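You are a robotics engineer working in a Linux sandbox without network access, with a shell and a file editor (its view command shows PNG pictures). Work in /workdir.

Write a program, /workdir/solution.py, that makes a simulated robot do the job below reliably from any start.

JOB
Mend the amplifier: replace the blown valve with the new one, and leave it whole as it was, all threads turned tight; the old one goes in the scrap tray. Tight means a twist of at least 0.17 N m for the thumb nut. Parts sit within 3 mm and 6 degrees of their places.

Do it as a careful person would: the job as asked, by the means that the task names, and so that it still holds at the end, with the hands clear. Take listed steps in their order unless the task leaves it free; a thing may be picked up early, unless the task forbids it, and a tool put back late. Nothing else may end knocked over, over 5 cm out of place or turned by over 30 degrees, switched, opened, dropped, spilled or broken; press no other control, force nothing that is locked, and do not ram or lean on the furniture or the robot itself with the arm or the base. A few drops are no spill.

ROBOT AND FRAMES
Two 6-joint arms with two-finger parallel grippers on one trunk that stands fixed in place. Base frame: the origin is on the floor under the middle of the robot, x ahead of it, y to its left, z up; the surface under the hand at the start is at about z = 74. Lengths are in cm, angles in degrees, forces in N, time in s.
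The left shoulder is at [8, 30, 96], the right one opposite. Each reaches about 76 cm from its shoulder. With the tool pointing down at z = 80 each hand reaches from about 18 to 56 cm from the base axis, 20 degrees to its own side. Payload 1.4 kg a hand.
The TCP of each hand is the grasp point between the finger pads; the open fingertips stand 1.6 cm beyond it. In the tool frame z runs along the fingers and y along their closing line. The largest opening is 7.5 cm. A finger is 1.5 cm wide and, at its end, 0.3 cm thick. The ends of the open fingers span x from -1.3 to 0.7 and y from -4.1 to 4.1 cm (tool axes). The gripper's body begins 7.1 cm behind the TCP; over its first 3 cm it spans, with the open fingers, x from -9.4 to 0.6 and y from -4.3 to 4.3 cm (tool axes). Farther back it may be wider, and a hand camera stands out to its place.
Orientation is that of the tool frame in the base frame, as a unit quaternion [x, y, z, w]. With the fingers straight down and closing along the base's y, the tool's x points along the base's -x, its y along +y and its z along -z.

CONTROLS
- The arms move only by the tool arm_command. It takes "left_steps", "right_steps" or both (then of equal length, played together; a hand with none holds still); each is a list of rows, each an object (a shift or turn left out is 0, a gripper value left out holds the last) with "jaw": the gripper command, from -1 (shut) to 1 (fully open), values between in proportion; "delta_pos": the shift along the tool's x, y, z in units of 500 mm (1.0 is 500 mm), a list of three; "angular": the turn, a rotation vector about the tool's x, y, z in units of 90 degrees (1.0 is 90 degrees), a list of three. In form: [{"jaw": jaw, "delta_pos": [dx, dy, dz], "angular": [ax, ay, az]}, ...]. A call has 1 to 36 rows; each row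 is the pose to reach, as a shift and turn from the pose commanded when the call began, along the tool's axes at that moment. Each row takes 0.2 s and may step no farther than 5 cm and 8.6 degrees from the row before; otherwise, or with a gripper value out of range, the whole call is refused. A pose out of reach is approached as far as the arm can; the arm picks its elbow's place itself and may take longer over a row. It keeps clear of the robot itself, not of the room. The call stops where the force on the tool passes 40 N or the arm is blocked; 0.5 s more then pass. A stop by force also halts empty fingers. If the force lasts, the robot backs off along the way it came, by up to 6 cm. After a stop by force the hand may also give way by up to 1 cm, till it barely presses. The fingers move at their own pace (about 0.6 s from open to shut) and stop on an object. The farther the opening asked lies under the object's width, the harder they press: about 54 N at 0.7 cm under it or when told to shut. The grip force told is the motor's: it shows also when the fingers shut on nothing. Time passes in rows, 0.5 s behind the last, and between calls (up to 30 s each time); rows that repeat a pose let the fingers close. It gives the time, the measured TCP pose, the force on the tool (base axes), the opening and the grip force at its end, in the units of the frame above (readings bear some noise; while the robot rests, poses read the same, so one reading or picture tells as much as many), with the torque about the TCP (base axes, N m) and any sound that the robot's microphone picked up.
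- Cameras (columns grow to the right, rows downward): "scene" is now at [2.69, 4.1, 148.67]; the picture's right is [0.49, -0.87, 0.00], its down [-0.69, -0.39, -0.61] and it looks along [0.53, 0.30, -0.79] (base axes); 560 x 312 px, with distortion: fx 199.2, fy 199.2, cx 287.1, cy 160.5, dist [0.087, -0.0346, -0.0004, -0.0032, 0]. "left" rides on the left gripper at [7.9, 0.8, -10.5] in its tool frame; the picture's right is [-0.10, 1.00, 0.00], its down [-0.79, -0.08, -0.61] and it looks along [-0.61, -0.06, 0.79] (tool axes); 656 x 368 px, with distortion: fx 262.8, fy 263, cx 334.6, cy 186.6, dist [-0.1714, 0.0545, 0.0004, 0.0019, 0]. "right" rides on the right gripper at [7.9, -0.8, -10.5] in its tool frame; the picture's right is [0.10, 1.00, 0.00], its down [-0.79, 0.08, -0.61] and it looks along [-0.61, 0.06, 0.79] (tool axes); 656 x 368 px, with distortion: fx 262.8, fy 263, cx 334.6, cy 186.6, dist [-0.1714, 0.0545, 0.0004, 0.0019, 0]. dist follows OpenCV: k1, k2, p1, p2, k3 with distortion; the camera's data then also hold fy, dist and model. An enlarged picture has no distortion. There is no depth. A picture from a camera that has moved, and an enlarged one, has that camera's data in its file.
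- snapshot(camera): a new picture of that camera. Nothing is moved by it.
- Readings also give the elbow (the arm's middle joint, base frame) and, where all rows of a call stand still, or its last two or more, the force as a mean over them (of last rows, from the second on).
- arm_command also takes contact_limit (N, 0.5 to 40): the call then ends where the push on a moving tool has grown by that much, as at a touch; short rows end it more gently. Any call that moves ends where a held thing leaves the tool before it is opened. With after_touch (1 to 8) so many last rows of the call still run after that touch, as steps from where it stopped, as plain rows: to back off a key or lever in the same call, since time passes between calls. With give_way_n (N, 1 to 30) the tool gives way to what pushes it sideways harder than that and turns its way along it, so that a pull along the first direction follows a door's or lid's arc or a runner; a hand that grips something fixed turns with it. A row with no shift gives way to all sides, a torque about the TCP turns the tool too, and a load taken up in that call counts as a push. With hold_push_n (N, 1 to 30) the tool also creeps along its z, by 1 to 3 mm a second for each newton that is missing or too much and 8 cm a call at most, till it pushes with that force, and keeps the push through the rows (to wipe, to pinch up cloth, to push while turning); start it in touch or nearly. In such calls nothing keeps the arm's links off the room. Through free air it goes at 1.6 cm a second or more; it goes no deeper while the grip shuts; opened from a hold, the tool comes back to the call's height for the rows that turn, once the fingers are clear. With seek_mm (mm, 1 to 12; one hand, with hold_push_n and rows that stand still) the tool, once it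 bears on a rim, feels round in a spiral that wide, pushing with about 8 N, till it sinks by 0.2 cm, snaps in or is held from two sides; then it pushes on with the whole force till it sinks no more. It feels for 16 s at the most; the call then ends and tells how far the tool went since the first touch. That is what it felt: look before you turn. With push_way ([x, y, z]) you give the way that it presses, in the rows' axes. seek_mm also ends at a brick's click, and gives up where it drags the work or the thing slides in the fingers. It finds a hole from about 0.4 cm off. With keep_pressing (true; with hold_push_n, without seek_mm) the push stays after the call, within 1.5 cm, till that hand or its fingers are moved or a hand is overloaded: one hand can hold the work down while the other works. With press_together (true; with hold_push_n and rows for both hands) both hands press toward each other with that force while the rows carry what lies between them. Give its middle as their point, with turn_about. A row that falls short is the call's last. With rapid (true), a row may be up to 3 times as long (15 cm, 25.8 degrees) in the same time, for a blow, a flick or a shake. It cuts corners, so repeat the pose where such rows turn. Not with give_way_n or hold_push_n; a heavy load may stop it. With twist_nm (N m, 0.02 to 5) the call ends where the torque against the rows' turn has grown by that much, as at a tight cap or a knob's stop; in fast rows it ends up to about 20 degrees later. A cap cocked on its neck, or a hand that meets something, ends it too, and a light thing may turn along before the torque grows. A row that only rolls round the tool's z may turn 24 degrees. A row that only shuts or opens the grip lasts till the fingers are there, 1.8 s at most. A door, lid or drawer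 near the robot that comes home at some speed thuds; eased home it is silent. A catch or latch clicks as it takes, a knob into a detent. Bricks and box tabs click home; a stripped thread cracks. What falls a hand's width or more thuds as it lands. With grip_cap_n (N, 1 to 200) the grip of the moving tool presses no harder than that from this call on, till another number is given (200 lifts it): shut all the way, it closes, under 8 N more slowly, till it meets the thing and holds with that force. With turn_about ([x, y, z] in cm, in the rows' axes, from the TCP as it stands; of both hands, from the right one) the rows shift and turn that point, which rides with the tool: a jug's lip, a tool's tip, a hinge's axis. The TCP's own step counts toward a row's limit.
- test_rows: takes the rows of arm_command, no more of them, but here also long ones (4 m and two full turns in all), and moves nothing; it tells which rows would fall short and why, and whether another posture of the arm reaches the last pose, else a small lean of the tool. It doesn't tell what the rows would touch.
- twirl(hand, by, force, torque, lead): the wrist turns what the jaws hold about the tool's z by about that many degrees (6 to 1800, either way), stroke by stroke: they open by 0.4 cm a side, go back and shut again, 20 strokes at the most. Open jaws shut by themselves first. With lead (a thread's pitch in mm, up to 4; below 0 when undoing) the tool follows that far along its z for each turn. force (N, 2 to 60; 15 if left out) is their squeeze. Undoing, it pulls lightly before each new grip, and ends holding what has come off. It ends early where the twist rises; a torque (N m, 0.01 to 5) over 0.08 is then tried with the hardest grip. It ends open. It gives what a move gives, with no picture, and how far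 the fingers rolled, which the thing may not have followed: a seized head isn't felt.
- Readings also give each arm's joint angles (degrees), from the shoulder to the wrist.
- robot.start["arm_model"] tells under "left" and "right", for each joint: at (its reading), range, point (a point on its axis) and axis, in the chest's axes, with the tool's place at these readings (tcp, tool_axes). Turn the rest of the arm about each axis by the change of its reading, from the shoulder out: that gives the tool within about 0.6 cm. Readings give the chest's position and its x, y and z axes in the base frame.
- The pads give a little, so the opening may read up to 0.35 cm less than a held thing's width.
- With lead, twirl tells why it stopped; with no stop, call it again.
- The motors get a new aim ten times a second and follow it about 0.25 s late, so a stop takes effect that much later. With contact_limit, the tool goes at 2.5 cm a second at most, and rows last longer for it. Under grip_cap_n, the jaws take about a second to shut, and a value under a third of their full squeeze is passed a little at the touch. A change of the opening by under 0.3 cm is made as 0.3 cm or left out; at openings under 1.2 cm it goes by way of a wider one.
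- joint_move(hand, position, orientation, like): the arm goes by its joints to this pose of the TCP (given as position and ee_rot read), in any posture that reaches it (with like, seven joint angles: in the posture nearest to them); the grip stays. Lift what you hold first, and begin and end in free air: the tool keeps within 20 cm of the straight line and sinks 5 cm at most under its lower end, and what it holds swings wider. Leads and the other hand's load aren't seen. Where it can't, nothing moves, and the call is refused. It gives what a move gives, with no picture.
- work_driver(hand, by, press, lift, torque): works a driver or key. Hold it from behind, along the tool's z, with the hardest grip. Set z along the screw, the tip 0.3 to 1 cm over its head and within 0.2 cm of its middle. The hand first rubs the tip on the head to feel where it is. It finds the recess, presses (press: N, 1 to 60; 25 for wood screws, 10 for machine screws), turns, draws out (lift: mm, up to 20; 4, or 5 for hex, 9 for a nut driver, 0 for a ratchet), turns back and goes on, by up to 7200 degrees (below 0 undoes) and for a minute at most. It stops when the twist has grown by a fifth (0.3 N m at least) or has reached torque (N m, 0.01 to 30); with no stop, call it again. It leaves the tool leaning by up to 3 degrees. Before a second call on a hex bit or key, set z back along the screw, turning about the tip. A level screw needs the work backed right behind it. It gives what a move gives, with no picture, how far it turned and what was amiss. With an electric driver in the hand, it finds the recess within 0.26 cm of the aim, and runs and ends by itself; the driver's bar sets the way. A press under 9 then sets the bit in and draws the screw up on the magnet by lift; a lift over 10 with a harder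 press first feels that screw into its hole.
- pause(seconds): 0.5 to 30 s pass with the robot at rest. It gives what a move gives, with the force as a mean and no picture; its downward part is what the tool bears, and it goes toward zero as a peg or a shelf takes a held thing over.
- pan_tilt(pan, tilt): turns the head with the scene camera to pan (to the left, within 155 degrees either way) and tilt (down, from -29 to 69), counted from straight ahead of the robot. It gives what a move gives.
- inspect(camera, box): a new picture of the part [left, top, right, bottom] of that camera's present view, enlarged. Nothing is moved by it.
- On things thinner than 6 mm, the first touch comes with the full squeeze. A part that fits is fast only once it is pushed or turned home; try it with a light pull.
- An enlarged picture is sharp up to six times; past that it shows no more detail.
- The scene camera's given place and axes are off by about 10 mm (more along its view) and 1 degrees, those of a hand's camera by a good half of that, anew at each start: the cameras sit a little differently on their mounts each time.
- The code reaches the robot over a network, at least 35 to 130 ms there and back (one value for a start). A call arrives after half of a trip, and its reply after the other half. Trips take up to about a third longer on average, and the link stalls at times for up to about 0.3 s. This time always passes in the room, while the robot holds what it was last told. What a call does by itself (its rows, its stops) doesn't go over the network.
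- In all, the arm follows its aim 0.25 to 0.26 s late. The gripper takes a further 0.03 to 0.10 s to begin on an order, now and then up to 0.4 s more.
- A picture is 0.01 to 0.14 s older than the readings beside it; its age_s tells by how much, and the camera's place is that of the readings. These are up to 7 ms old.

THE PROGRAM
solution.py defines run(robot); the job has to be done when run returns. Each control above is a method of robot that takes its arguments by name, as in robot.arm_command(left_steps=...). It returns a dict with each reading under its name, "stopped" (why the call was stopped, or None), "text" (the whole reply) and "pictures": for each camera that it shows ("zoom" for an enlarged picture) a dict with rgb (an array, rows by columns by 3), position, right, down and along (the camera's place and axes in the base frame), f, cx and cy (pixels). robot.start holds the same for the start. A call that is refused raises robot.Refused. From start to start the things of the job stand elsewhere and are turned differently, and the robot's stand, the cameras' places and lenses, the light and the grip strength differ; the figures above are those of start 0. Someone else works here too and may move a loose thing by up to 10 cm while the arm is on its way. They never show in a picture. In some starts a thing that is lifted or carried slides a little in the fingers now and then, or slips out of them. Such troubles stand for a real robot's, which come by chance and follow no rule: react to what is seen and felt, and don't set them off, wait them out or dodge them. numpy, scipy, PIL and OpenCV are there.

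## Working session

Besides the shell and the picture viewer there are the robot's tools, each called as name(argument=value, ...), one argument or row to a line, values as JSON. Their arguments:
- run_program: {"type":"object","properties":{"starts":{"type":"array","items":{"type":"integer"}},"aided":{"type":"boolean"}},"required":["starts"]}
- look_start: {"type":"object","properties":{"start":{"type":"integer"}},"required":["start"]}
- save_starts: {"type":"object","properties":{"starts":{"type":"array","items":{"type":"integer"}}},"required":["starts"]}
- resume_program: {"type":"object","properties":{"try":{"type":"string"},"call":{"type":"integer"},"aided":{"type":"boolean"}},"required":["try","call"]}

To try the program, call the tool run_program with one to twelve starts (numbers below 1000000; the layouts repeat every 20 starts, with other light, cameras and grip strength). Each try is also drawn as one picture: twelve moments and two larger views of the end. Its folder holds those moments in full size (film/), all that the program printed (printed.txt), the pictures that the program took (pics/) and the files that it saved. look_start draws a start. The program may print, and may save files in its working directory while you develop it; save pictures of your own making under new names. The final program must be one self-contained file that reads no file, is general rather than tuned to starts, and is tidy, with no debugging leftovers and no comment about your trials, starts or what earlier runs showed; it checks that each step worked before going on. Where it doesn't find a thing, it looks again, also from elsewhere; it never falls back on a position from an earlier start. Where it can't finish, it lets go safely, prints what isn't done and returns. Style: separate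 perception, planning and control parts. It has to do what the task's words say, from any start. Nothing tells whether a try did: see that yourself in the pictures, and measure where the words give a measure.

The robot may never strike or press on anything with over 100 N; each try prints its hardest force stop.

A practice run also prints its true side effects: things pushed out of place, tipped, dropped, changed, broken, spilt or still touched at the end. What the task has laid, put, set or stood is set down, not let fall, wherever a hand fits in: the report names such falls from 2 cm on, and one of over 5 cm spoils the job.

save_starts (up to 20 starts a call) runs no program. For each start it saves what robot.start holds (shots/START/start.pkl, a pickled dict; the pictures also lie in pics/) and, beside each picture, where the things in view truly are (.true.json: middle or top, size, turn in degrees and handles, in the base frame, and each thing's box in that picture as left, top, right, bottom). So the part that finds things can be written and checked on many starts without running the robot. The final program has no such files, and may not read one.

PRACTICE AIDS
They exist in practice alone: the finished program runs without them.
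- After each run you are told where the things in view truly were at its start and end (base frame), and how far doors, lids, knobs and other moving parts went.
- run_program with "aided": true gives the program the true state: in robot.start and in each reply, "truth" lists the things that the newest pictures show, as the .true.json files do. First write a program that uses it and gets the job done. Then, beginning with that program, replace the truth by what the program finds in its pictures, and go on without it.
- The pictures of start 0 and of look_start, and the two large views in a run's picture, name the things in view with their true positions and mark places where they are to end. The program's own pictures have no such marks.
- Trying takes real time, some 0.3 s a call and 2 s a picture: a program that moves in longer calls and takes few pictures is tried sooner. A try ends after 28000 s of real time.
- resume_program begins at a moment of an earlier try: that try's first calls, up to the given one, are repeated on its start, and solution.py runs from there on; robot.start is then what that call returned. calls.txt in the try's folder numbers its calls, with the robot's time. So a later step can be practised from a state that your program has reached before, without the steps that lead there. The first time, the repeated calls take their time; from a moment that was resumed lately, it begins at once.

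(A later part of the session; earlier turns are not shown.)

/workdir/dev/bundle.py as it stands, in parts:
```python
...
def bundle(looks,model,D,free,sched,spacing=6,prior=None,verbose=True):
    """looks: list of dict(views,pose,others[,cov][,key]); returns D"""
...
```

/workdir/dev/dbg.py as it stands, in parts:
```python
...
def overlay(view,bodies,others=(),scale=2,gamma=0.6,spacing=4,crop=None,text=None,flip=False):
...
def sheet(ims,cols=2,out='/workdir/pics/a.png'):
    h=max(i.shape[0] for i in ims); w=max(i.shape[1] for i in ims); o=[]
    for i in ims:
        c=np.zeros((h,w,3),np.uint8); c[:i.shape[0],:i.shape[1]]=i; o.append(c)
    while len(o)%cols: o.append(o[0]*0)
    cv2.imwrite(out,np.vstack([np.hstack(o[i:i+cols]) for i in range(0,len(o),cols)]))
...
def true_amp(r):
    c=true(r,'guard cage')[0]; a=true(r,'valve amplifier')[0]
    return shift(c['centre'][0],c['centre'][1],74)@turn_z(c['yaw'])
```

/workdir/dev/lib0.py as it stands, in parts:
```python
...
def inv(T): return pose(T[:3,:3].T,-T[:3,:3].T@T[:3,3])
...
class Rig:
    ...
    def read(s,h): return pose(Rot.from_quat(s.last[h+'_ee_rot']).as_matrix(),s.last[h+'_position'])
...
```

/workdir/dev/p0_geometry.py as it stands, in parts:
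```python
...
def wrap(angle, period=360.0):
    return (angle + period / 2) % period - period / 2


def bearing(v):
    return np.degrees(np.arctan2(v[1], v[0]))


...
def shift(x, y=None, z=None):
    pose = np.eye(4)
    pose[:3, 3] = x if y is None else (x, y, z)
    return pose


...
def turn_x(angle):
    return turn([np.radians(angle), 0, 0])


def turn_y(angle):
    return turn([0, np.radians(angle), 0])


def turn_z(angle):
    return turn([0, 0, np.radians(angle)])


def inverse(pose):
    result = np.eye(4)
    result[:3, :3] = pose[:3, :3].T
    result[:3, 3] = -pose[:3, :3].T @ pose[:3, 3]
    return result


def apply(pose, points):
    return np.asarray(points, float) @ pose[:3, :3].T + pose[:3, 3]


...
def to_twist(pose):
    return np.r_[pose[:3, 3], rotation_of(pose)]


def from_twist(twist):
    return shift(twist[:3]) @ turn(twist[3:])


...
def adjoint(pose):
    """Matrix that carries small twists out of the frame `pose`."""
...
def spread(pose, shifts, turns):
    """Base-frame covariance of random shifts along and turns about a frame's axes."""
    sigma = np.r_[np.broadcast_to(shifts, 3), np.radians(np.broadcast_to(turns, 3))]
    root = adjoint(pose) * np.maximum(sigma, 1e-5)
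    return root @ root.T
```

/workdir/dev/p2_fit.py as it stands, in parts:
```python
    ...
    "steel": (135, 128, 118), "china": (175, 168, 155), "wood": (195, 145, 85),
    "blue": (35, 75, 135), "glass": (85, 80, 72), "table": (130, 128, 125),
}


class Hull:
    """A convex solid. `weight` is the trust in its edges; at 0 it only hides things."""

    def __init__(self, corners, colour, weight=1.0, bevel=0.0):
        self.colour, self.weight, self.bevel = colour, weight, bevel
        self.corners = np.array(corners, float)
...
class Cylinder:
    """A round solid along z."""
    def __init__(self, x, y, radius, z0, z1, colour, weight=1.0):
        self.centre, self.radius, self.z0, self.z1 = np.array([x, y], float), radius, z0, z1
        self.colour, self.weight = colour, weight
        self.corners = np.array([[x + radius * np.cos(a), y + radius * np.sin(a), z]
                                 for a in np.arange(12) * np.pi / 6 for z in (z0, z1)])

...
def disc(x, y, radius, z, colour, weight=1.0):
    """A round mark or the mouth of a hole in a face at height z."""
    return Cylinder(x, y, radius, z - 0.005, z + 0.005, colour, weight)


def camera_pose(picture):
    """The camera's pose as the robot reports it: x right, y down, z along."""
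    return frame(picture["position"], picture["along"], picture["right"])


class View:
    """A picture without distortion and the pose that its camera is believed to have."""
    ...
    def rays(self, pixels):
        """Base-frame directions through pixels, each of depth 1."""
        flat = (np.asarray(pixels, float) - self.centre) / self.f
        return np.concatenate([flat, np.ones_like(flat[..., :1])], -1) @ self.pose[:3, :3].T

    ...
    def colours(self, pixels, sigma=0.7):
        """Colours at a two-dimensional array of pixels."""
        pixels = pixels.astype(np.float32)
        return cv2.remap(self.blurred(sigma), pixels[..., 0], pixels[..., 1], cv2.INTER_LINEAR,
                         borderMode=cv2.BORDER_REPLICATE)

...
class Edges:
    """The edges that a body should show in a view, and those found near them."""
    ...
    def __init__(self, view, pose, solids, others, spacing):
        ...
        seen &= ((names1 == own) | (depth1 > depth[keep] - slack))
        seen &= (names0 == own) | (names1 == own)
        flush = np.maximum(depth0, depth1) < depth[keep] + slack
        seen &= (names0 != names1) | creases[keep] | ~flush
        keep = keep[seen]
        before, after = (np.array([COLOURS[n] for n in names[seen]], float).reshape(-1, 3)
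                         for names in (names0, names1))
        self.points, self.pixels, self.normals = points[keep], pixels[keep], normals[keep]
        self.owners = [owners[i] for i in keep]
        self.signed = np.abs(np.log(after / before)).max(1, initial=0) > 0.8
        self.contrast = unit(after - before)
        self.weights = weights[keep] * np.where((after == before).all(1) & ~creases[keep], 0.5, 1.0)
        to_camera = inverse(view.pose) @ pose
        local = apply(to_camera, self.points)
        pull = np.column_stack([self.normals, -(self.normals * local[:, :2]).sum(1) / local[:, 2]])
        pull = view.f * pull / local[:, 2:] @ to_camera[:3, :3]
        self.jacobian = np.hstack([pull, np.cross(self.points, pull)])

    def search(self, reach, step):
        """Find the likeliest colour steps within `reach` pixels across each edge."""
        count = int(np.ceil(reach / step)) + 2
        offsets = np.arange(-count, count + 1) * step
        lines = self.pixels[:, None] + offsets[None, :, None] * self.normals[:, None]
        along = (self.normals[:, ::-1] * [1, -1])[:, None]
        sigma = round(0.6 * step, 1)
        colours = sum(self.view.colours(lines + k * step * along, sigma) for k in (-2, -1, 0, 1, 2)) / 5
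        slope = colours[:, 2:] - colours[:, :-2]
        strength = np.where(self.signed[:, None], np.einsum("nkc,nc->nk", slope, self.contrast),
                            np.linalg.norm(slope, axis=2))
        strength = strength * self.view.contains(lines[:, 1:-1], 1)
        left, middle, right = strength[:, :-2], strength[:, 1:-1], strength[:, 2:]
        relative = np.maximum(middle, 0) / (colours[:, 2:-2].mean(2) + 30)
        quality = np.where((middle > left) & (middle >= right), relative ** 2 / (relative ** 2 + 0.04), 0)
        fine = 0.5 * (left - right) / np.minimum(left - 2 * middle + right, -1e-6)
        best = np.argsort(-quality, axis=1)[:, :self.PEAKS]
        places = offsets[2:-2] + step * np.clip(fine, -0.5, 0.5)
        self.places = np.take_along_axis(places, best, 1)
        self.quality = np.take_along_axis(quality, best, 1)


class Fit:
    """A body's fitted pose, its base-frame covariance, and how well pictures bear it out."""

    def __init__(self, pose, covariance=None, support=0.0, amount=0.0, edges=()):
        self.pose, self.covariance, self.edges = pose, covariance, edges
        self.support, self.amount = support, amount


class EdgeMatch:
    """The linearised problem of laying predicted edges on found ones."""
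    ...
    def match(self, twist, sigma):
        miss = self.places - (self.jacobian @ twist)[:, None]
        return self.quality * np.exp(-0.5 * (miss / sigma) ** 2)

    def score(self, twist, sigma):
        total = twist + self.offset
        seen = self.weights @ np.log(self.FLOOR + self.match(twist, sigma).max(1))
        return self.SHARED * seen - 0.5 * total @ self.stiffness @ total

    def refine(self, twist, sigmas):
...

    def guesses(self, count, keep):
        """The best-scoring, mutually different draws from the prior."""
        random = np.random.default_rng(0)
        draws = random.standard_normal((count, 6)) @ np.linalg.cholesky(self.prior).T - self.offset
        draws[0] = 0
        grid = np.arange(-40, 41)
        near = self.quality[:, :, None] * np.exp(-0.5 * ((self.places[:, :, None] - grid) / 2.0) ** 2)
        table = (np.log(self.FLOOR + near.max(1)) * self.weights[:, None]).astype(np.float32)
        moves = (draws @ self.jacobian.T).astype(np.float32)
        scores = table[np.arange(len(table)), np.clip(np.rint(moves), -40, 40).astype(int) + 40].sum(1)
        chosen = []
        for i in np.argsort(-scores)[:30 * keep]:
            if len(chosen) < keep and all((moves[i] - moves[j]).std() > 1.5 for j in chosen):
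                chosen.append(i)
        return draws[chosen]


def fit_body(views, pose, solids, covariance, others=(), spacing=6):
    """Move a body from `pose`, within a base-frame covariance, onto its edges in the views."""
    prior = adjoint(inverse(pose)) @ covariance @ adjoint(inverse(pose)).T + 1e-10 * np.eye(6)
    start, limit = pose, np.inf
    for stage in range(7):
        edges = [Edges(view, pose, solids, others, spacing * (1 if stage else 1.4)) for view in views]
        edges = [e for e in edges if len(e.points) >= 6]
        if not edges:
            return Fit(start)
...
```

View /workdir/pics/a.png

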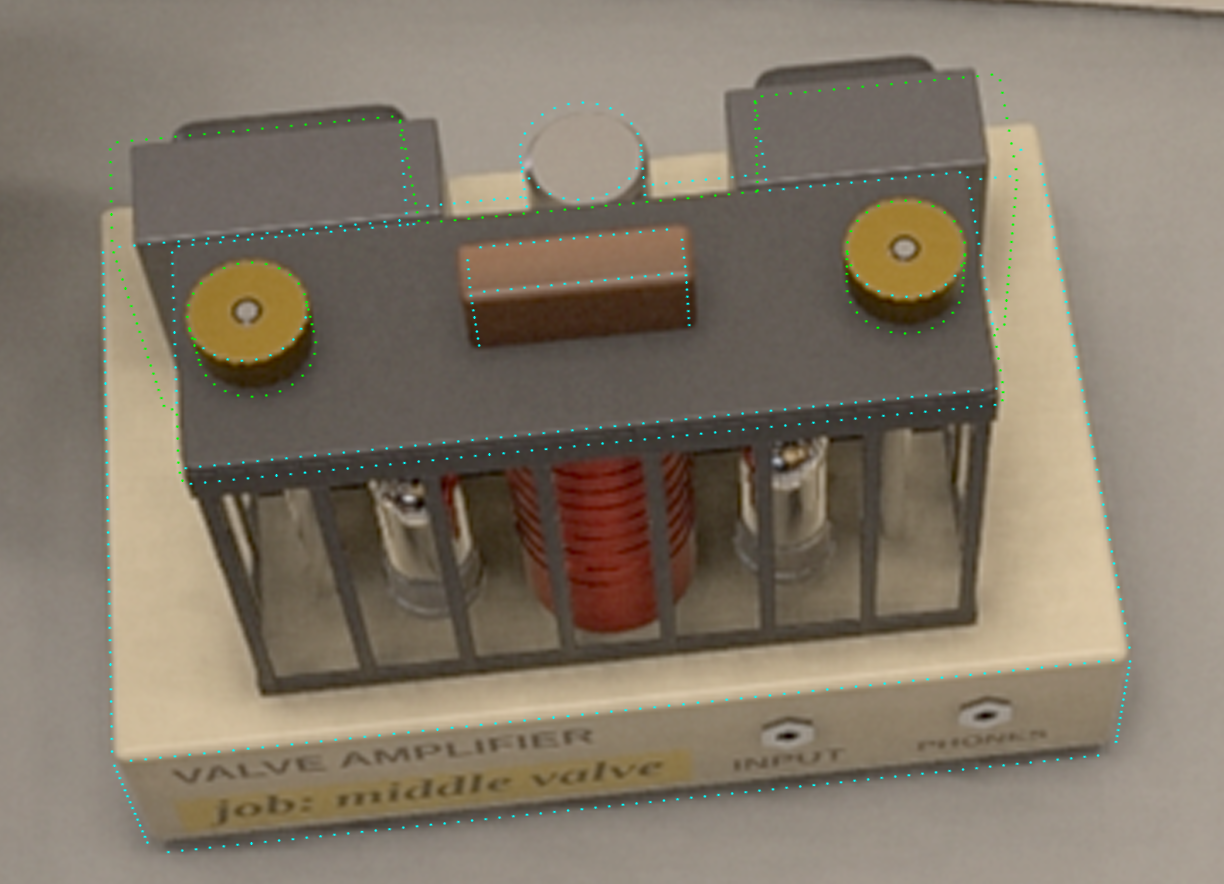

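```bash
cd /workdir/dev; cat > m1.py <<'E'
D=dict(cx=12,cy0=-3.7,cy1=11.6,cz0=0.5,cz1=5.4,cb=0.3,
 px=8.5,py=2.8,pz0=15.6,pz1=16.0,hx=2.3,hy=0.6,hz=18.0,hb=0.15,nr=1.22,nz0=16.3,nz=17.3,sx=6.8,
 t1x0=-10.,t1x1=-3.0,t1y0=6.0,t1y1=8.8,t1z=11.8,t2x0=3.8,t2x1=9.6,t2y0=6.,t2y1=8.8,t2z=11.5,kx=0.3,ky=7.4,kr=1.35,kz=11.7,
 b1x0=-9.2,b1x1=-3.8,b1y0=4.4,b1y1=10.4,b1z0=5.8,b1z1=11.0,bb=0.5,b2x0=4.5,b2x1=8.9,b2y0=4.6,b2y1=10.2,b2z1=10.8,
 gx=8.3,gy=2.6,gw=0.15,fw=0.15,fz=5.8,uz=15.1,ey=0.87)
def chassis(g):
    return [box((-g.cx,g.cx),(g.cy0,g.cy1),(g.cz0,g.cz1),'cream',1,g.cb),
      box((g.t1x0,g.t1x1),(g.t1y0,g.t1y1),(g.cz1,g.t1z),'slate'),
      box((g.t2x0,g.t2x1),(g.t2y0,g.t2y1),(g.cz1,g.t2z),'slate'),
      box((g.b1x0,g.b1x1),(g.b1y0,g.b1y1),(g.b1z0,g.b1z1),'slate',.7,g.bb),
      box((g.b2x0,g.b2x1),(g.b2y0,g.b2y1),(g.b1z0,g.b2z1),'slate',.7,g.bb),
      Cylinder(g.kx,g.ky,g.kr,g.cz1,g.kz,'steel',0.5)]
def cage(g):
    S=[box((-g.px,g.px),(-g.py,g.py),(g.pz0,g.pz1),'slate'),
      box((-g.hx,g.hx),(-g.hy,g.hy),(g.pz1-.3,g.hz),'brown',1,g.hb)]
    w=g.gw;f=g.fw
    for s in (-1,1):
        for x in np.linspace(-g.gx,g.gx,8): S.append(box((x-w,x+w),(s*g.gy-w,s*g.gy+w),(g.fz,g.uz),'black',0.4))
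        for y in (-g.ey,g.ey): S.append(box((s*g.gx-w,s*g.gx+w),(y-w,y+w),(g.fz,g.uz),'black',0.4))
        for z in ((g.cz1,g.fz),(g.uz,g.pz0)):
            S.append(box((-g.gx-f,g.gx+f),(s*g.gy-f,s*g.gy+f),z,'black',0.7))
            S.append(box((s*g.gx-f,s*g.gx+f),(-g.gy+f,g.gy-f),z,'black',0.7))
    return S
def model(D):
    g=type('o',(),D)
    return chassis(g)+cage(g)+[Cylinder(g.sx,0,g.nr,g.nz0,g.nz,'brass'),Cylinder(-g.sx,0,g.nr,g.nz0,g.nz,'brass'),
      Cylinder(0,0,2.05,5.4,14.2,'red',0.01),Cylinder(4,0,1.2,5.4,11.5,'glass',0),Cylinder(-4,0,1.2,5.4,11.5,'glass',0)]
E
cat > t3.py <<'E'
for f in ('p0_geometry','p2_fit','dbg','m1','bundle'): exec(open(f+'.py').read())
log=pickle.load(open('../runs/005_start0/log.pkl','rb'))
A=true_amp(log[0][2]); pics=[r['pictures']['zoom'] for n,k,r,c in log if n=='inspect']
looks=[]
for it in range(2):
  looks=[];M=model(D)
  for i in range(0,len(pics),2):
    vs=[View(pics[i]),View(pics[i+1])]; t=time.time()
    F=fit_body(vs,A,M,spread(vs[0].pose,0.7,2.5))
    if it: print(i//2,round(F.support,2),round(F.amount),tw(inverse(vs[0].pose)@A@inverse(F.pose)@vs[0].pose),round(time.time()-t,2))
    looks.append(dict(views=vs,pose=F.pose))
  free=[k for k in D if k not in ('sx','nz','cb','bb','hb')]
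  D=bundle(looks,model,D,free,[(10,4),(8,3),(8,2),(6,1.5),(4,1),(4,1)])
pickle.dump((D,[l['pose'] for l in looks]),open('D1.pkl','wb'))
sheet([overlay(looks[i]['views'][1],[(looks[i]['pose'],model(D))],scale=1.3) for i in (1,2,4,5)])
E
time python3 t3.py
```

```text
reach 10 sig 4 rms 1.774 n 21430
reach 8 sig 3 rms 1.31 n 20659
reach 8 sig 2 rms 1.012 n 19373
reach 6 sig 1.5 rms 0.839 n 18388
reach 4 sig 1 rms 0.66 n 16616
reach 4 sig 1 rms 0.634 n 16803
cx=11.928(0.007) cy0=-3.969(0.004) cy1=11.543(0.011) cz0=0.608(0.022) cz1=5.527(0.012) px=8.499(0.003) py=2.805(0.002) pz0=15.713(0.005) pz1=15.965(0.005) hx=2.369(0.003) hy=0.690(0.002) hz=17.996(0.005) nr=1.223(0.002) nz0=16.709(0.013) t1x0=-10.133(0.006) t1x1=-3.028(0.007) t1y0=6.388(0.009) t1y1=9.100(0.012) t1z=11.105(0.015) t2x0=3.813(0.009) t2x1=9.766(0.009) t2y0=6.402(0.011) t2y1=9.165(0.013) t2z=11.057(0.015) kx=0.287(0.015) ky=7.685(0.019) kr=1.338(0.007) kz=10.876(0.032) b1x0=-9.327(0.013) b1x1=-3.763(0.021) b1y0=4.708(0.015) b1y1=10.514(0.024) b1z0=5.823(0.037) b1z1=10.291(0.030) b2x0=4.674(0.020) b2x1=9.059(0.018) b2y0=4.416(0.034) b2y1=10.557(0.020) b2z1=10.238(0.025) gx=8.245(0.004) gy=2.643(0.002) gw=0.136(0.001) fw=0.133(0.002) fz=5.991(0.012) uz=15.196(0.010) ey=0.959(0.004)
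0 0.82 709 [ 0.33 -0.07 -0.29 -1.42  0.33  4.32] 0.62
1 0.92 846 [ 0.6   0.62 -0.71  3.68 -0.7   2.46] 0.55
2 0.9 775 [ 0.6   0.95 -0.66  3.61 -1.66  1.65] 0.61
3 0.92 984 [ 0.48  1.06 -0.73  3.73 -0.92  2.26] 0.68
4 0.7 767 [ 0.14  1.55 -0.    1.91  1.58  4.51] 0.65
5 0.57 428 [ 0.17  1.13  0.58  0.9  -0.48  3.85] 0.85
6 0.84 990 [-0.01  0.01 -0.64  0.4   1.25  4.06] 0.71
7 0.56 592 [0.22 1.1  0.39 3.39 1.12 4.73] 0.71
8 0.84 1077 [ 0.24  0.19 -0.53  3.24  0.18  1.68] 0.77
9 0.92 1048 [ 0.74  0.66 -0.7   3.88 -1.37  0.92] 0.67
10 0.87 994 [ 0.56  0.81 -0.73  3.47 -0.37  2.58] 0.72
11 0.81 756 [ 0.43 -0.55 -0.13 -3.12 -0.97  3.9 ] 0.66
12 0.86 833 [ 0.87  1.01 -0.89  3.73 -1.69  0.66] 0.63
13 0.84 922 [ 0.59  0.65 -0.57  2.52  1.16  3.65] 0.83
14 0.92 880 [ 0.57  0.7  -0.66  3.94 -0.74  1.89] 0.62
15 0.9 800 [ 0.46  0.42 -0.63  3.99 -0.75  1.09] 0.67
16 0.87 1014 [ 0.27  0.17 -0.44 -0.11  1.06  4.44] 0.74
17 0.69 778 [ 1.49  2.01 -0.2   5.21 -1.8   3.03] 0.84
18 0.85 795 [ 0.74  0.69 -0.6   3.64 -2.35  0.9 ] 0.7
19 0.89 577 [ 0.57  0.73 -0.67  4.07 -1.12  0.36] 0.55
20 0.87 867 [ 0.32 -0.43 -0.11 -2.77 -0.12  4.04] 0.77
21 0.85 722 [ 0.42 -0.34 -0.1  -2.45 -0.44  4.45] 0.66
22 0.86 963 [ 0.41  0.49 -0.63  2.88 -0.2   3.29] 0.78
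23 0.88 793 [ 0.58  0.5  -0.67  3.99 -1.13  1.05] 0.67
24 0.87 1083 [ 0.23  0.49 -0.63  1.98  1.03  3.55] 0.87
25 0.62 609 [ 0.7   1.62  0.13  2.2  -0.72  5.06] 0.72
reach 10 sig 4 rms 1.433 n 22134
reach 8 sig 3 rms 1.161 n 21277
reach 8 sig 2 rms 0.916 n 19991
reach 6 sig 1.5 rms 0.779 n 19120
reach 4 sig 1 rms 0.634 n 17046
reach 4 sig 1 rms 0.617 n 17219
cx=11.987(0.007) cy0=-4.018(0.004) cy1=11.582(0.011) cz0=0.597(0.021) cz1=5.405(0.012) px=8.513(0.003) py=2.816(0.002) pz0=15.857(0.005) pz1=15.940(0.004) hx=2.376(0.003) hy=0.692(0.002) hz=17.993(0.005) nr=1.231(0.002) nz0=17.302(31.623) t1x0=-10.177(0.006) t1x1=-3.021(0.007) t1y0=6.423(0.009) t1y1=9.149(0.012) t1z=11.005(0.014) t2x0=3.830(0.009) t2x1=9.793(0.009) t2y0=6.420(0.010) t2y1=9.189(0.013) t2z=10.985(0.015) kx=0.318(0.014) ky=7.811(0.018) kr=1.362(0.007) kz=10.619(0.031) b1x0=-9.435(0.012) b1x1=-3.708(0.021) b1y0=4.824(0.015) b1y1=10.645(0.023) b1z0=6.017(0.037) b1z1=10.072(0.029) b2x0=4.727(0.020) b2x1=9.129(0.018) b2y0=4.201(0.035) b2y1=10.605(0.020) b2z1=10.138(0.025) gx=8.250(0.004) gy=2.667(0.002) gw=0.137(0.001) fw=0.110(0.002) fz=6.028(0.011) uz=15.098(0.009) ey=0.991(0.004)
real	1m58.929s
user	2m18.058s
sys	0m1.774s
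```

View /workdir/pics/a.png

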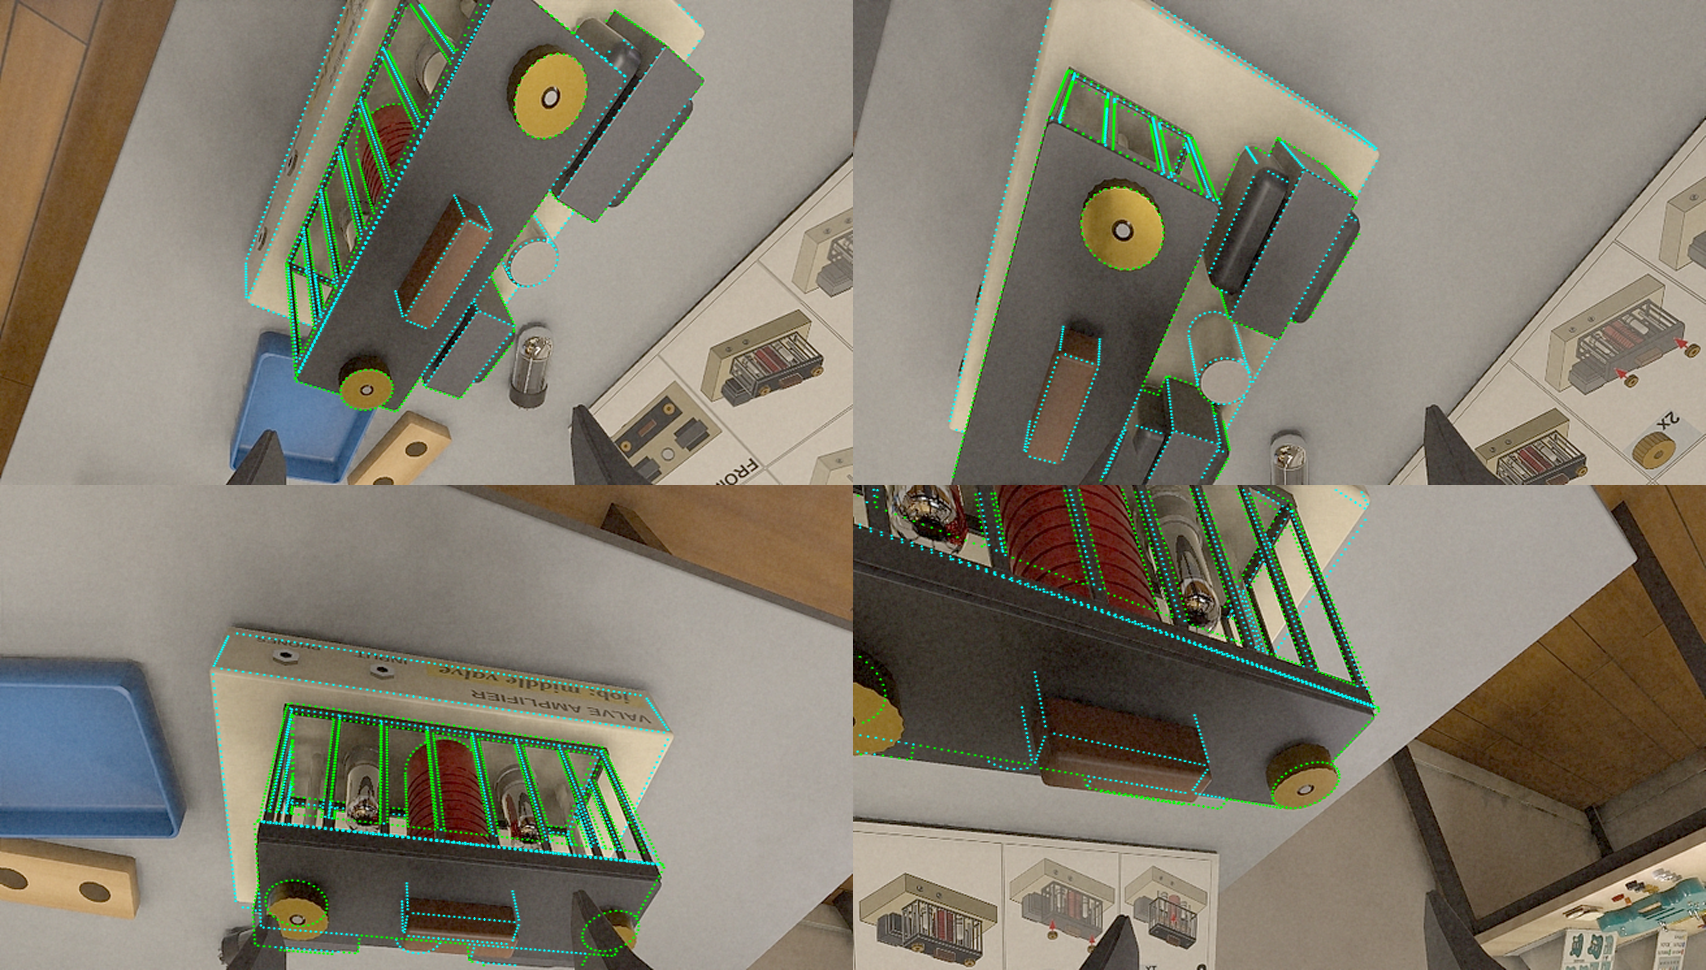

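```bash
cd /workdir/dev; python3 - <<'E'
s=open('p2_fit.py').read()
s=s.replace('''    "blue": (35, 75, 135), "glass": (85, 80, 72), "table": (130, 128, 125),
}
''','''    "blue": (35, 75, 135), "glass": (85, 80, 72), "table": (130, 128, 125),
    "knurl": (62, 42, 16),
}


def warmth(rgb):
    """Red against blue, from -1 to 1."""
    return (rgb[..., 0] - rgb[..., 2]) / (rgb[..., 0] + rgb[..., 2] + 12)
''')
s=s.replace('''        self.owners = [owners[i] for i in keep]
''','''        self.owners = [owners[i] for i in keep]
        self.own_side = np.where((names1 == own)[seen], 1, -1)
        self.own_warmth = warmth(np.where(self.own_side[:, None] > 0, after, before))
''')
s=s.replace('''        fine = 0.5 *''','''        tint = warmth(np.where(self.own_side[:, None, None] > 0, colours[:, 4:], colours[:, :-4]))
        quality *= 0.25 + 0.75 * np.exp(-0.5 * ((tint - self.own_warmth[:, None] - 0.03) / 0.22) ** 4)
        fine = 0.5 *''')
i=s.index('def fit_body(')
s=s[:i]+'''def fit_body(views, pose, solids, covariance, others=(), spacing=6, enough=0.85):
    """Move a body from `pose`, within a base-frame covariance, onto its edges in the views."""
    prior = adjoint(inverse(pose)) @ covariance @ adjoint(inverse(pose)).T + 1e-10 * np.eye(6)

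    def pose_problem(current, limit):
        edges = [Edges(view, current, solids, others, spacing * (1 if limit < 10 else 1.4)) for view in views]
        edges = [e for e in edges if len(e.points) >= 6]
        if not edges:
            return None, 0
        reaches = [3 * np.sqrt(np.percentile(((e.jacobian @ prior) * e.jacobian).sum(1), 80)) + 3
                   for e in edges]
        reaches = [max(4.0, min(r, limit * r / max(reaches))) for r in reaches]
        scales = [max(1.0, r / 24) for r in reaches]
        for e, reach, scale in zip(edges, reaches, scales):
            e.search(reach, scale)
        return EdgeMatch(edges, scales, prior, to_twist(inverse(pose) @ current)), max(reaches)

    def settle(current, reach):
        for _ in range(7):
            problem, reach = pose_problem(current, reach / 2.2)
            if problem is None:
                return Fit(pose)
            if reach > 4:
                schedules = ((5, 4, 3, 2.5, 2, 1.5, 1.2, 1, 1), (2, 1.5, 1.2, 1, 1), (1, 1, 1))
            else:
                schedules = ((1.5, 1.2, 1, 0.8, 0.8, 0.8),)
            twist = max((problem.refine(np.zeros(6), s) for s in schedules), key=problem.score)
            current = current @ from_twist(twist)
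            if reach <= 4 and np.abs(problem.jacobian @ twist).mean() < 0.3:
                break
        return problem.result(current, twist)

    best = Fit(pose)
    first, first_reach = pose_problem(pose, np.inf)
    for guess in first.candidates() if first else ():
        fit = settle(pose @ from_twist(guess), first_reach)
        if fit.score > best.score:
            best = fit
        if best.support >= enough:
            break
    return best
'''
s=s.replace('''    def __init__(self, pose, covariance=None, support=0.0, amount=0.0, edges=()):
        self.pose, self.covariance, self.edges = pose, covariance, edges
        self.support, self.amount = support, amount
''','''    def __init__(self, pose, covariance=None, support=0.0, amount=0.0, score=-np.inf):
        self.pose, self.covariance = pose, covariance
        self.support, self.amount, self.score = support, amount, score
''')
s=s.replace('''    def score(self, twist, sigma):
        total = twist + self.offset
        seen = self.weights @ np.log(self.FLOOR + self.match(twist, sigma).max(1))
''','''    def score(self, twist):
        total = twist + self.offset
        seen = self.weights @ np.log((self.FLOOR + self.match(twist, 1.0).max(1)) / (self.FLOOR + 0.2))
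''')
s=s.replace('''    def guesses(self, count, keep):
        """The best-scoring, mutually different draws from the prior."""''','''    def result(self, pose, twist):
        amount = self.weights @ (self.match(twist, 1.2).max(1) > 0.15)
        posterior = adjoint(pose) @ np.linalg.inv(self.information + self.stiffness) @ adjoint(pose).T
        return Fit(pose, posterior, amount / self.weights.sum(), amount, self.score(twist))

    def distinct(self, twists, count):
        chosen = []
        for twist in twists:
            if all(np.abs(self.jacobian @ (twist - other)).mean() > 1.2 for other in chosen):
                chosen.append(twist)
            if len(chosen) == count:
                break
        return chosen

    def candidates(self, count=3000):
        """A few different twists that score well, the best first."""''')
i=s.index('        chosen = []\n        for i in np.argsort(-scores)'); j=s.index('def fit_body')
s=s[:i]+'''        guesses = self.distinct(draws[np.argsort(-scores)[:400]], 14)
        refined = [self.refine(guess, (3, 2.5, 2, 2, 1.5, 1.2, 1)) for guess in guesses]
        return self.distinct(sorted(refined, key=self.score, reverse=True), 4)


'''+s[j:]
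open('p2_fit.py','w').write(s)
s=open('m1.py').read()
s=s.replace("[Cylinder(g.sx,0,g.nr,g.nz0,g.nz,'brass'),Cylinder(-g.sx,0,g.nr,g.nz0,g.nz,'brass'),","[S for x in (-g.sx,g.sx) for S in (Cylinder(x,0,g.nr,g.pz1,g.nz-.01,'knurl',.2),disc(x,0,g.nr,g.nz,'brass',2))]+[")
s+='''
D.update(cy0=-4,cy1=11.6,cz0=0.6,pz0=15.7,hx=2.4,hy=.7,t1x0=-10.2,t1x1=-3,t1y0=6.4,t1y1=9.2,t1z=11,t2x0=3.8,t2x1=9.8,t2y0=6.4,t2y1=9.2,t2z=11,kx=.3,ky=7.8,kr=1.36,kz=10.6,
 b1x0=-9.4,b1x1=-3.8,b1y0=4.9,b1y1=10.7,b1z0=6.,b1z1=10.1,b2x0=4.6,b2x1=9.1,b2y0=4.9,b2y1=10.7,b2z1=10.1,gx=8.25,gy=2.65,gw=.14,fw=.14,fz=5.9,uz=15.2,ey=.95)
'''
open('m1.py','w').write(s)
s=open('t3.py').read()
s=s.replace("range(2)","range(1,2)").replace("    looks.append(","    if F.support>.75: looks.append(").replace("[(10,4),(8,3),(8,2),(6,1.5),(4,1),(4,1)]","[(8,2),(6,1.5),(4,1),(4,1),(4,.8)]").replace("'hb')","'hb','nz0')").replace("dict(views=vs,pose=F.pose)","dict(views=vs,pose=F.pose,i=i//2)").replace("[l['pose'] for l in looks]","[(l['i'],l['pose']) for l in looks]")
s=s.replace("if it: print(i//2,round(F.support,2),round(F.amount),tw(inverse(vs[0].pose)@A@inverse(F.pose)@vs[0].pose),round(time.time()-t,2))","print((i//2,round(float(F.support),2),round(time.time()-t,1)),end='')")
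open('t3.py','w').write(s)
E
time python3 t3.py
```

```text
(0, 0.84, 0.8)(1, 0.93, 0.6)(2, 0.89, 0.7)(3, 0.91, 0.7)(4, 0.86, 0.6)(5, 0.84, 0.7)(6, 0.87, 0.9)(7, 0.85, 0.9)(8, 0.86, 0.9)(9, 0.92, 0.9)(10, 0.88, 0.9)(11, 0.84, 0.8)(12, 0.85, 0.7)(13, 0.87, 0.9)(14, 0.94, 0.7)(15, 0.92, 0.8)(16, 0.89, 0.8)(17, 0.85, 0.8)(18, 0.85, 0.8)(19, 0.94, 0.7)(20, 0.9, 0.9)(21, 0.88, 0.8)(22, 0.87, 0.8)(23, 0.91, 0.7)(24, 0.91, 1.0)(25, 0.85, 0.9)reach 8 sig 2 rms 0.799 n 21818
reach 6 sig 1.5 rms 0.664 n 21044
reach 4 sig 1 rms 0.546 n 19391
reach 4 sig 1 rms 0.533 n 19424
reach 4 sig 0.8 rms 0.462 n 18428
cx=11.978(0.006) cy0=-4.037(0.004) cy1=11.545(0.010) cz0=0.554(0.020) cz1=5.416(0.011) px=8.497(0.003) py=2.802(0.002) pz0=15.737(0.003) pz1=15.975(0.003) hx=2.377(0.003) hy=0.696(0.002) hz=17.994(0.004) nr=1.230(0.001) t1x0=-10.173(0.005) t1x1=-3.029(0.007) t1y0=6.400(0.009) t1y1=9.122(0.011) t1z=11.014(0.014) t2x0=3.825(0.009) t2x1=9.798(0.008) t2y0=6.411(0.010) t2y1=9.169(0.013) t2z=10.970(0.015) kx=0.308(0.017) ky=7.750(0.020) kr=1.367(0.008) kz=10.596(0.037) b1x0=-9.447(0.013) b1x1=-3.751(0.021) b1y0=4.784(0.016) b1y1=10.551(0.023) b1z0=6.118(0.040) b1z1=10.174(0.030) b2x0=4.635(0.025) b2x1=9.136(0.018) b2y0=4.724(0.030) b2y1=10.531(0.023) b2z1=10.193(0.028) gx=8.230(0.003) gy=2.688(0.002) gw=0.141(0.001) fw=0.117(0.002) fz=5.993(0.010) uz=14.953(0.011) ey=1.013(0.004)
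real	1m1.001s
user	1m2.579s
sys	0m1.396s
```

```bash
cd /workdir/dev; cat > p1_arm.py <<'E'


# =============================================================================
# Arm kinematics. Joints: base yaw, shoulder, elbow, wrist pitch, wrist yaw, roll.
# =============================================================================

HANDS = ("left", "right")
SIDE = {"left": 1, "right": -1}
UPPER_ARM, FOREARM, WRIST_LINK, HAND_LENGTH, CRANK = 26.4, (6.0, 24.5), 7.4, 16.63, 4.4
JOINT_RANGE = np.array([[-148, 173], [-88, 118], [2, 175], [-88, 88], [-88, 88], [-118, 118]], float)


def arm_base(hand):
    return np.array([6.0, 30.0 * SIDE[hand], 96.0])


def arm_frames(hand, joints):
    """The frames behind the six joints, then the tool's."""
    links = (shift(arm_base(hand)) @ turn_z(joints[0]),
             shift(2, 0, 0) @ turn_y(joints[1]),
             shift(0, 0, UPPER_ARM) @ turn_y(joints[2]),
             shift(-FOREARM[0], 0, FOREARM[1]) @ turn_y(joints[3]),
             shift(0, 0, WRIST_LINK) @ turn_x(-joints[4]),
             turn_z(joints[5]),
             shift(CRANK, 0, HAND_LENGTH))
    return list(itertools.accumulate(links, np.matmul))


def joint_twists(hand, joints):
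    """Base-frame twist of the hand per radian of each joint, as columns."""
    axes = ((2, 1), (1, 1), (1, 1), (1, 1), (0, -1), (2, 1))
    return np.column_stack([sign * adjoint(f)[:, 3 + axis]
                            for f, (axis, sign) in zip(arm_frames(hand, joints), axes)])


def solve_arm(hand, tool):
    """Joint angles for a tool pose, and the stretch that the arm has left (cm)."""
    wrist = apply(tool, (-CRANK, 0, -HAND_LENGTH)) - arm_base(hand)
    yaw = bearing(wrist)
    local = turn_z(-yaw) @ tool
    pitch = wrap(np.degrees(np.arctan2(local[0, 2], local[2, 2])) - 120) + 120
    swing = np.degrees(np.arcsin(np.clip(local[1, 2], -1, 1)))
    roll = bearing((turn_x(swing) @ turn_y(-pitch) @ local)[:3, 0])
    out = np.hypot(*wrist[:2]) - 2 - WRIST_LINK * np.sin(np.radians(pitch))
    up = wrist[2] - WRIST_LINK * np.cos(np.radians(pitch))
    a, b, span = UPPER_ARM, np.hypot(*FOREARM), np.hypot(out, up)
    bend = np.arccos(np.clip((span ** 2 - a * a - b * b) / (2 * a * b), -1, 1))
    shoulder = np.degrees(np.arctan2(out, up) - np.arctan2(b * np.sin(bend), a + b * np.cos(bend)))
    elbow = np.degrees(bend + np.arctan2(*FOREARM))
    return np.array([yaw, shoulder, elbow, pitch - shoulder - elbow, swing, roll]), a + b - span


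def reach_margin(hand, tool):
    """Degrees to the nearest joint limit; a nearly stretched arm counts as near a limit."""
    joints, stretch = solve_arm(hand, tool)
    return min((joints - JOINT_RANGE[:, 0]).min(), (JOINT_RANGE[:, 1] - joints).min(), 8 * stretch)


def tool_pose(point, heading, tilt=0.0, lean=0.0):
    """The tool at `point`: fingers down, then tilted toward `heading` and leaned about it."""
    return shift(point) @ turn_z(heading) @ turn_x(lean) @ turn_y(180 - tilt)
E
cat > t4.py <<'E'
for f in ('p0_geometry','p1_arm','p2_fit','dbg'): exec(open(f+'.py').read())
from scipy.optimize import least_squares
log=pickle.load(open('../runs/005_start0/log.pkl','rb'))
A=true_amp(log[0][2]); last=None; rows=[]
for n,k,r,c in log:
    if 'left_position' in r: prev=last; last=r
    if n=='inspect': rows.append((last,r['pictures']['zoom'],prev))
rows=rows[::2]; D,poses=pickle.load(open('D1.pkl','rb'))
def rd(r,h='left'):
    T=shift(r[h+'_position']); T[:3,:3]=Rotation.from_quat(r[h+'_ee_rot']).as_matrix(); return T
Ms=[inverse(rd(r))@camera_pose(p) for r,p,_ in rows]; M=Ms[0]@from_twist(np.mean([to_twist(inverse(Ms[0])@m) for m in Ms],0)); print(np.round(M,4).tolist(),np.std([tw(inverse(M)@m) for m in Ms],0))
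Q=[];C=[];DQ=[]
for i,P in poses:
    r,p,pr=rows[i]; q=solve_arm('left',camera_pose(p)@inverse(M))[0]; Q.append(q); C.append(A@inverse(P)@camera_pose(p)); DQ.append(q-solve_arm('left',rd(pr))[0])
Q=np.array(Q)
def grav(q):
    F=arm_frames('left',q); J=joint_twists('left',q); tau=np.zeros(6)
    for k,m,c in ((1,1.5,(0,0,13)),(2,1.0,(-5,0,12)),(3,0.45,(0,0,5)),(4,.4,(0,0,1)),(5,.7,(0,0,7))):
        p=apply(F[k],c); w=np.r_[0,0,-9.81*m,np.cross(p,[0,0,-9.81*m])]/100; tau[:k+1]+=(w@J)[:k+1]
    return tau
G=np.array([grav(q) for q in Q])
def res(x,mode):
    o=[]
    for q,c,g,dq in zip(Q,C,G,DQ):
        d=x[:6].copy()
        if mode>0: d=d+x[18:24]*g
        if mode>1: d=d+x[24:30]*np.tanh(g/0.05)
        if mode>2: d=d+x[30:36]*np.sign(dq)
        T=from_twist(x[12:18]*[1,1,1,.0175,.0175,.0175])@arm_frames('left',q+d)[-1]@M@from_twist(x[6:12]*[1,1,1,.0175,.0175,.0175])
        o.append(tw(inverse(T)@c))
    return np.r_[(np.array(o)/[.1,.1,.1,.3,.3,.3]).ravel(),x/np.r_[[3]*6,[.4]*3,[.5]*3,[.1]*3,.01,.01,.1,[3]*18]]
for mode in range(4):
    s=least_squares(res,np.zeros(36),args=(mode,)); R=s.fun[:-36].reshape(-1,6)*[.1,.1,.1,.3,.3,.3]
    print(mode,'rms',R.std(0)); print(s.x.reshape(6,6)[:3+mode])
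s=least_squares(res,np.zeros(36),args=(0,)); x=s.x
for q,c,g in zip(Q,C,G): print(q.round(0),solve_arm('left',c@inverse(M@from_twist(x[6:12]*[1,1,1,.0175,.0175,.0175])))[0]-q,g[1:])
E
python3 t4.py
```

```text
[[-0.0983, -0.7872, -0.6088, 7.9706], [0.9952, -0.0774, -0.0605, 0.8202], [0.0005, -0.6118, 0.791, -10.5185], [0.0, 0.0, 0.0, 1.0]] [0.06 0.03 0.04 0.05 0.04 0.04]
0 rms [0.08 0.09 0.06 0.11 0.14 0.15]
[[-0.41  1.24 -0.65  2.7   2.75  1.31]
 [ 0.17  0.32 -0.83 -0.04 -0.36 -0.31]
 [ 0.52 -0.23  0.08  0.01  0.01 -0.3 ]]
1 rms [0.08 0.08 0.06 0.17 0.15 0.12]
[[-0.44  2.05 -2.05  2.64  2.67  1.35]
 [ 0.19  0.32 -0.82  0.05 -0.3  -0.27]
 [ 0.44 -0.21  0.08  0.01  0.01 -0.25]
 [ 0.   -0.07  0.2   0.29 -0.76  0.  ]]
2 rms [0.08 0.08 0.06 0.15 0.15 0.1 ]
[[-0.43  1.03 -1.26  2.53  2.7   1.36]
 [ 0.18  0.33 -0.81  0.03 -0.33 -0.29]
 [ 0.43 -0.21  0.1   0.01  0.01 -0.25]
 [ 0.   -0.07  0.29 -0.13 -1.23  0.  ]
 [ 0.    1.03 -1.26  0.27  0.12  0.  ]]
3 rms [0.07 0.08 0.05 0.13 0.12 0.11]
[[-0.48  1.11 -1.29  2.62  2.75  1.33]
 [ 0.17  0.33 -0.86 -0.02 -0.37 -0.31]
 [ 0.4  -0.17  0.09  0.    0.01 -0.23]
 [-0.   -0.07  0.27 -0.22 -0.86  0.  ]
 [ 0.    1.11 -1.29  0.25  0.11 -0.  ]
 [-0.12  0.04  0.1   0.03 -0.01  0.01]]
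[-30.   9.  88.  77.  25. -71.] [-0.44  2.76 -2.49  2.89  2.6   1.5 ] [ 6.53  5.21  0.17 -0.22  0.  ]
[-30.  16.  72.  72.   3.  15.] [-0.59  2.98 -3.17  3.48  2.83  1.54] [ 7.8   5.39  0.52 -0.03 -0.  ]
[-19.  32.  58.  77.   5.  28.] [-0.74  4.09 -5.81  5.04  2.39  1.33] [ 9.71  5.26  0.36 -0.04 -0.  ]
[-19.  36.  53.  83.   3.  16.] [-0.85  4.52 -6.72  5.6   2.63  1.27] [10.13  5.08  0.18 -0.03 -0.  ]
[-34.  19.  78.  74.  10. -57.] [-0.34  3.09 -3.33  3.65  2.68  1.55] [ 8.03  5.29  0.26 -0.09  0.  ]
[-35.  29.  68.  87.  37. -82.] [-0.48  3.26 -4.    3.63  2.88  1.21] [ 9.12  4.94 -0.11 -0.31 -0.  ]
[-20.  22.  73.  75.   6. -45.] [-1.16  3.04 -3.57  3.79  2.84  0.95] [ 8.43  5.29  0.29 -0.05  0.  ]
[-32.  15.  91.  47.  18. -55.] [-0.5   2.74 -2.57  3.14  2.6   1.62] [ 8.03  5.79  0.69 -0.14 -0.  ]
[ -7.   5. 100.  47. -18.   4.] [-1.28  2.48 -1.94  2.51  2.87  0.85] [ 6.56  5.81  0.71  0.14 -0.  ]
[-20.  16.  77.  72.  -8.  34.] [-0.56  3.09 -3.24  3.41  2.63  1.35] [ 7.75  5.37  0.39  0.07 -0.  ]
[-24.  32.  65.  72.   6.   9.] [-0.5   3.56 -4.79  4.53  2.68  1.39] [ 9.8   5.33  0.3  -0.05 -0.  ]
[-40.  12.  95.  67.  37. -98.] [-0.14  2.8  -2.45  2.61  2.74  1.91] [ 6.98  5.26  0.16 -0.31  0.  ]
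[-18.  18.  85.  78. -11.  46.] [-0.75  3.01 -3.48  3.37  2.7   1.29] [ 7.77  5.08 -0.02  0.1   0.  ]
[-39.  32.  63.  78.   6. -17.] [-0.14  3.5  -4.63  4.49  2.88  1.64] [ 9.76  5.2   0.19 -0.06 -0.  ]
[-24.  26.  66.  72.  -6.  20.] [-0.71  3.42 -4.21  4.12  2.86  1.48] [ 9.09  5.37  0.42  0.05 -0.  ]
[-20.  19.  86.  51. -16.  24.] [-0.83  2.98 -3.12  3.54  2.82  1.35] [ 8.46  5.72  0.62  0.13 -0.  ]
[-34.  27.  64.  81.  19. -49.] [-0.47  3.33 -4.18  4.08  2.81  1.42] [ 8.94  5.13  0.2  -0.16 -0.  ]
[-34.  11.  96.  55.  20. -11.] [-0.48  2.69 -2.38  2.9   2.64  1.72] [ 7.16  5.57  0.47 -0.17  0.  ]
[-20.  16.  88.  54.   1.  42.] [-0.62  3.12 -3.44  3.7   2.43  1.44] [ 8.05  5.67  0.57 -0.01 -0.  ]
[-17.  25.  73.  68. -24.  37.] [-0.91  3.37 -4.34  4.29  2.87  1.28] [ 9.06  5.4   0.34  0.2  -0.  ]
[-40.  16.  76.  82.  26. -92.] [-0.22  3.01 -3.1   3.24  2.72  1.73] [ 7.46  5.11  0.17 -0.23  0.  ]
[-47.  19.  74.  81.  38. -84.] [-0.05  2.81 -2.8   2.95  2.76  1.98] [ 7.96  5.13  0.15 -0.32  0.  ]
[-26.  11.  86.  61.   8.  -3.] [-0.78  2.71 -2.55  3.06  2.75  1.47] [ 7.23  5.6   0.56 -0.07 -0.  ]
[-21.  12.  86.  58. -13.  30.] [-0.74  2.93 -2.87  3.29  2.8   1.41] [ 7.48  5.66  0.61  0.1  -0.  ]
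[-24.  31.  62.  76.   5. -23.] [-0.63  3.53 -4.76  4.5   2.7   1.23] [ 9.7   5.26  0.28 -0.05 -0.  ]
[-33.  23.  74.  75.  29. -57.] [-0.36  3.05 -3.42  3.55  2.62  1.59] [ 8.57  5.24  0.2  -0.25  0.  ]
```

```bash
cd /workdir/dev; cat > t5.py <<'E'
for f in ('p0_geometry','p1_arm','p2_fit','dbg'): exec(open(f+'.py').read())
def rd(r,h='left'):
    T=shift(r[h+'_position']); T[:3,:3]=Rotation.from_quat(r[h+'_ee_rot']).as_matrix(); return T
for h in HANDS:
    Ms=[]
    for s in range(20):
        r=pickle.load(open(f'../shots/{s}/start.pkl','rb')); Ms.append(inverse(rd(r,h))@camera_pose(r['pictures'][h]))
    M=Ms[0]@from_twist(np.mean([to_twist(inverse(Ms[0])@m) for m in Ms],0)); print(np.round(M,4).tolist(),np.std([tw(inverse(M)@m) for m in Ms],0))
    if h=='left': ML=M
log=pickle.load(open('../runs/005_start0/log.pkl','rb')); p=[r['pictures']['zoom'] for n,k,r,c in log if n=='inspect'][8]
M=ML@from_twist(np.array([.17,.32,-.83,-.04,-.36,-.31])*[1,1,1,.0175,.0175,.0175]); v=View(p,M); e=M[:3,3]
def ray(q): return v.rays((np.array(q)+.5)/4-.5+150)
def ony(q,y): r=ray(q); return e+r*(y-e[1])/r[1]
for q in [(500,70),(330,425),(510,85),(522,150),(512,600),(435,600),(290,493)]: print(q,ony(q,-3.745))
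for q in [(975,35),(968,60),(970,130),(1018,470),(1137,380)]: print(q,ony(q,3.745))
for a,b in [((497,68),(978,33)),((420,170),(1060,125)),((140,435),(1310,335)),((330,425),(1137,380)),((522,150),(970,130))]:
    m=np.array([1,-1,1]); t=np.linalg.lstsq(np.c_[ray(b),-ray(a)*m],e*m-e,rcond=None)[0]; print(e+ray(b)*t[0],(e+ray(a)*t[1])*m)
E
python3 t5.py
```

```text
[[-0.098, -0.7874, -0.6086, 7.9153], [0.9952, -0.0775, -0.06, 0.7624], [0.0001, -0.6116, 0.7912, -10.5015], [0.0, 0.0, 0.0, 1.0]] [0.06 0.06 0.04 0.06 0.06 0.08]
[[0.0967, -0.7875, -0.6087, 7.9286], [0.9953, 0.0764, 0.0593, -0.7608], [-0.0002, -0.6116, 0.7912, -10.5129], [0.0, 0.0, 0.0, 1.0]] [0.04 0.04 0.04 0.08 0.09 0.06]
(500, 70) [ 0.7  -3.74  1.  ]
(330, 425) [ 1.14 -3.74 -5.99]
(510, 85) [ 0.26 -3.74  1.23]
(522, 150) [-0.82 -3.74  0.89]
(512, 600) [-4.79 -3.74 -4.73]
(435, 600) [-2.22 -3.74 -6.01]
(290, 493) [ 1.29 -3.74 -6.81]
(975, 35) [0.53 3.75 1.2 ]
(968, 60) [-0.18  3.75  1.59]
(970, 130) [-1.25  3.75  1.11]
(1018, 470) [-4.09  3.75 -3.46]
(1137, 380) [ 1.28  3.75 -6.09]
[0.87 3.67 0.69] [0.91 3.67 0.71]
[ 0.64  4.35 -1.43] [ 0.66  4.35 -1.42]
[ 2.39  4.69 -6.61] [ 2.21  4.65 -6.81]
[ 0.93  3.89 -5.82] [ 0.92  3.89 -5.83]
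[-0.53  3.53  0.15] [-0.37  3.51  0.28]
```

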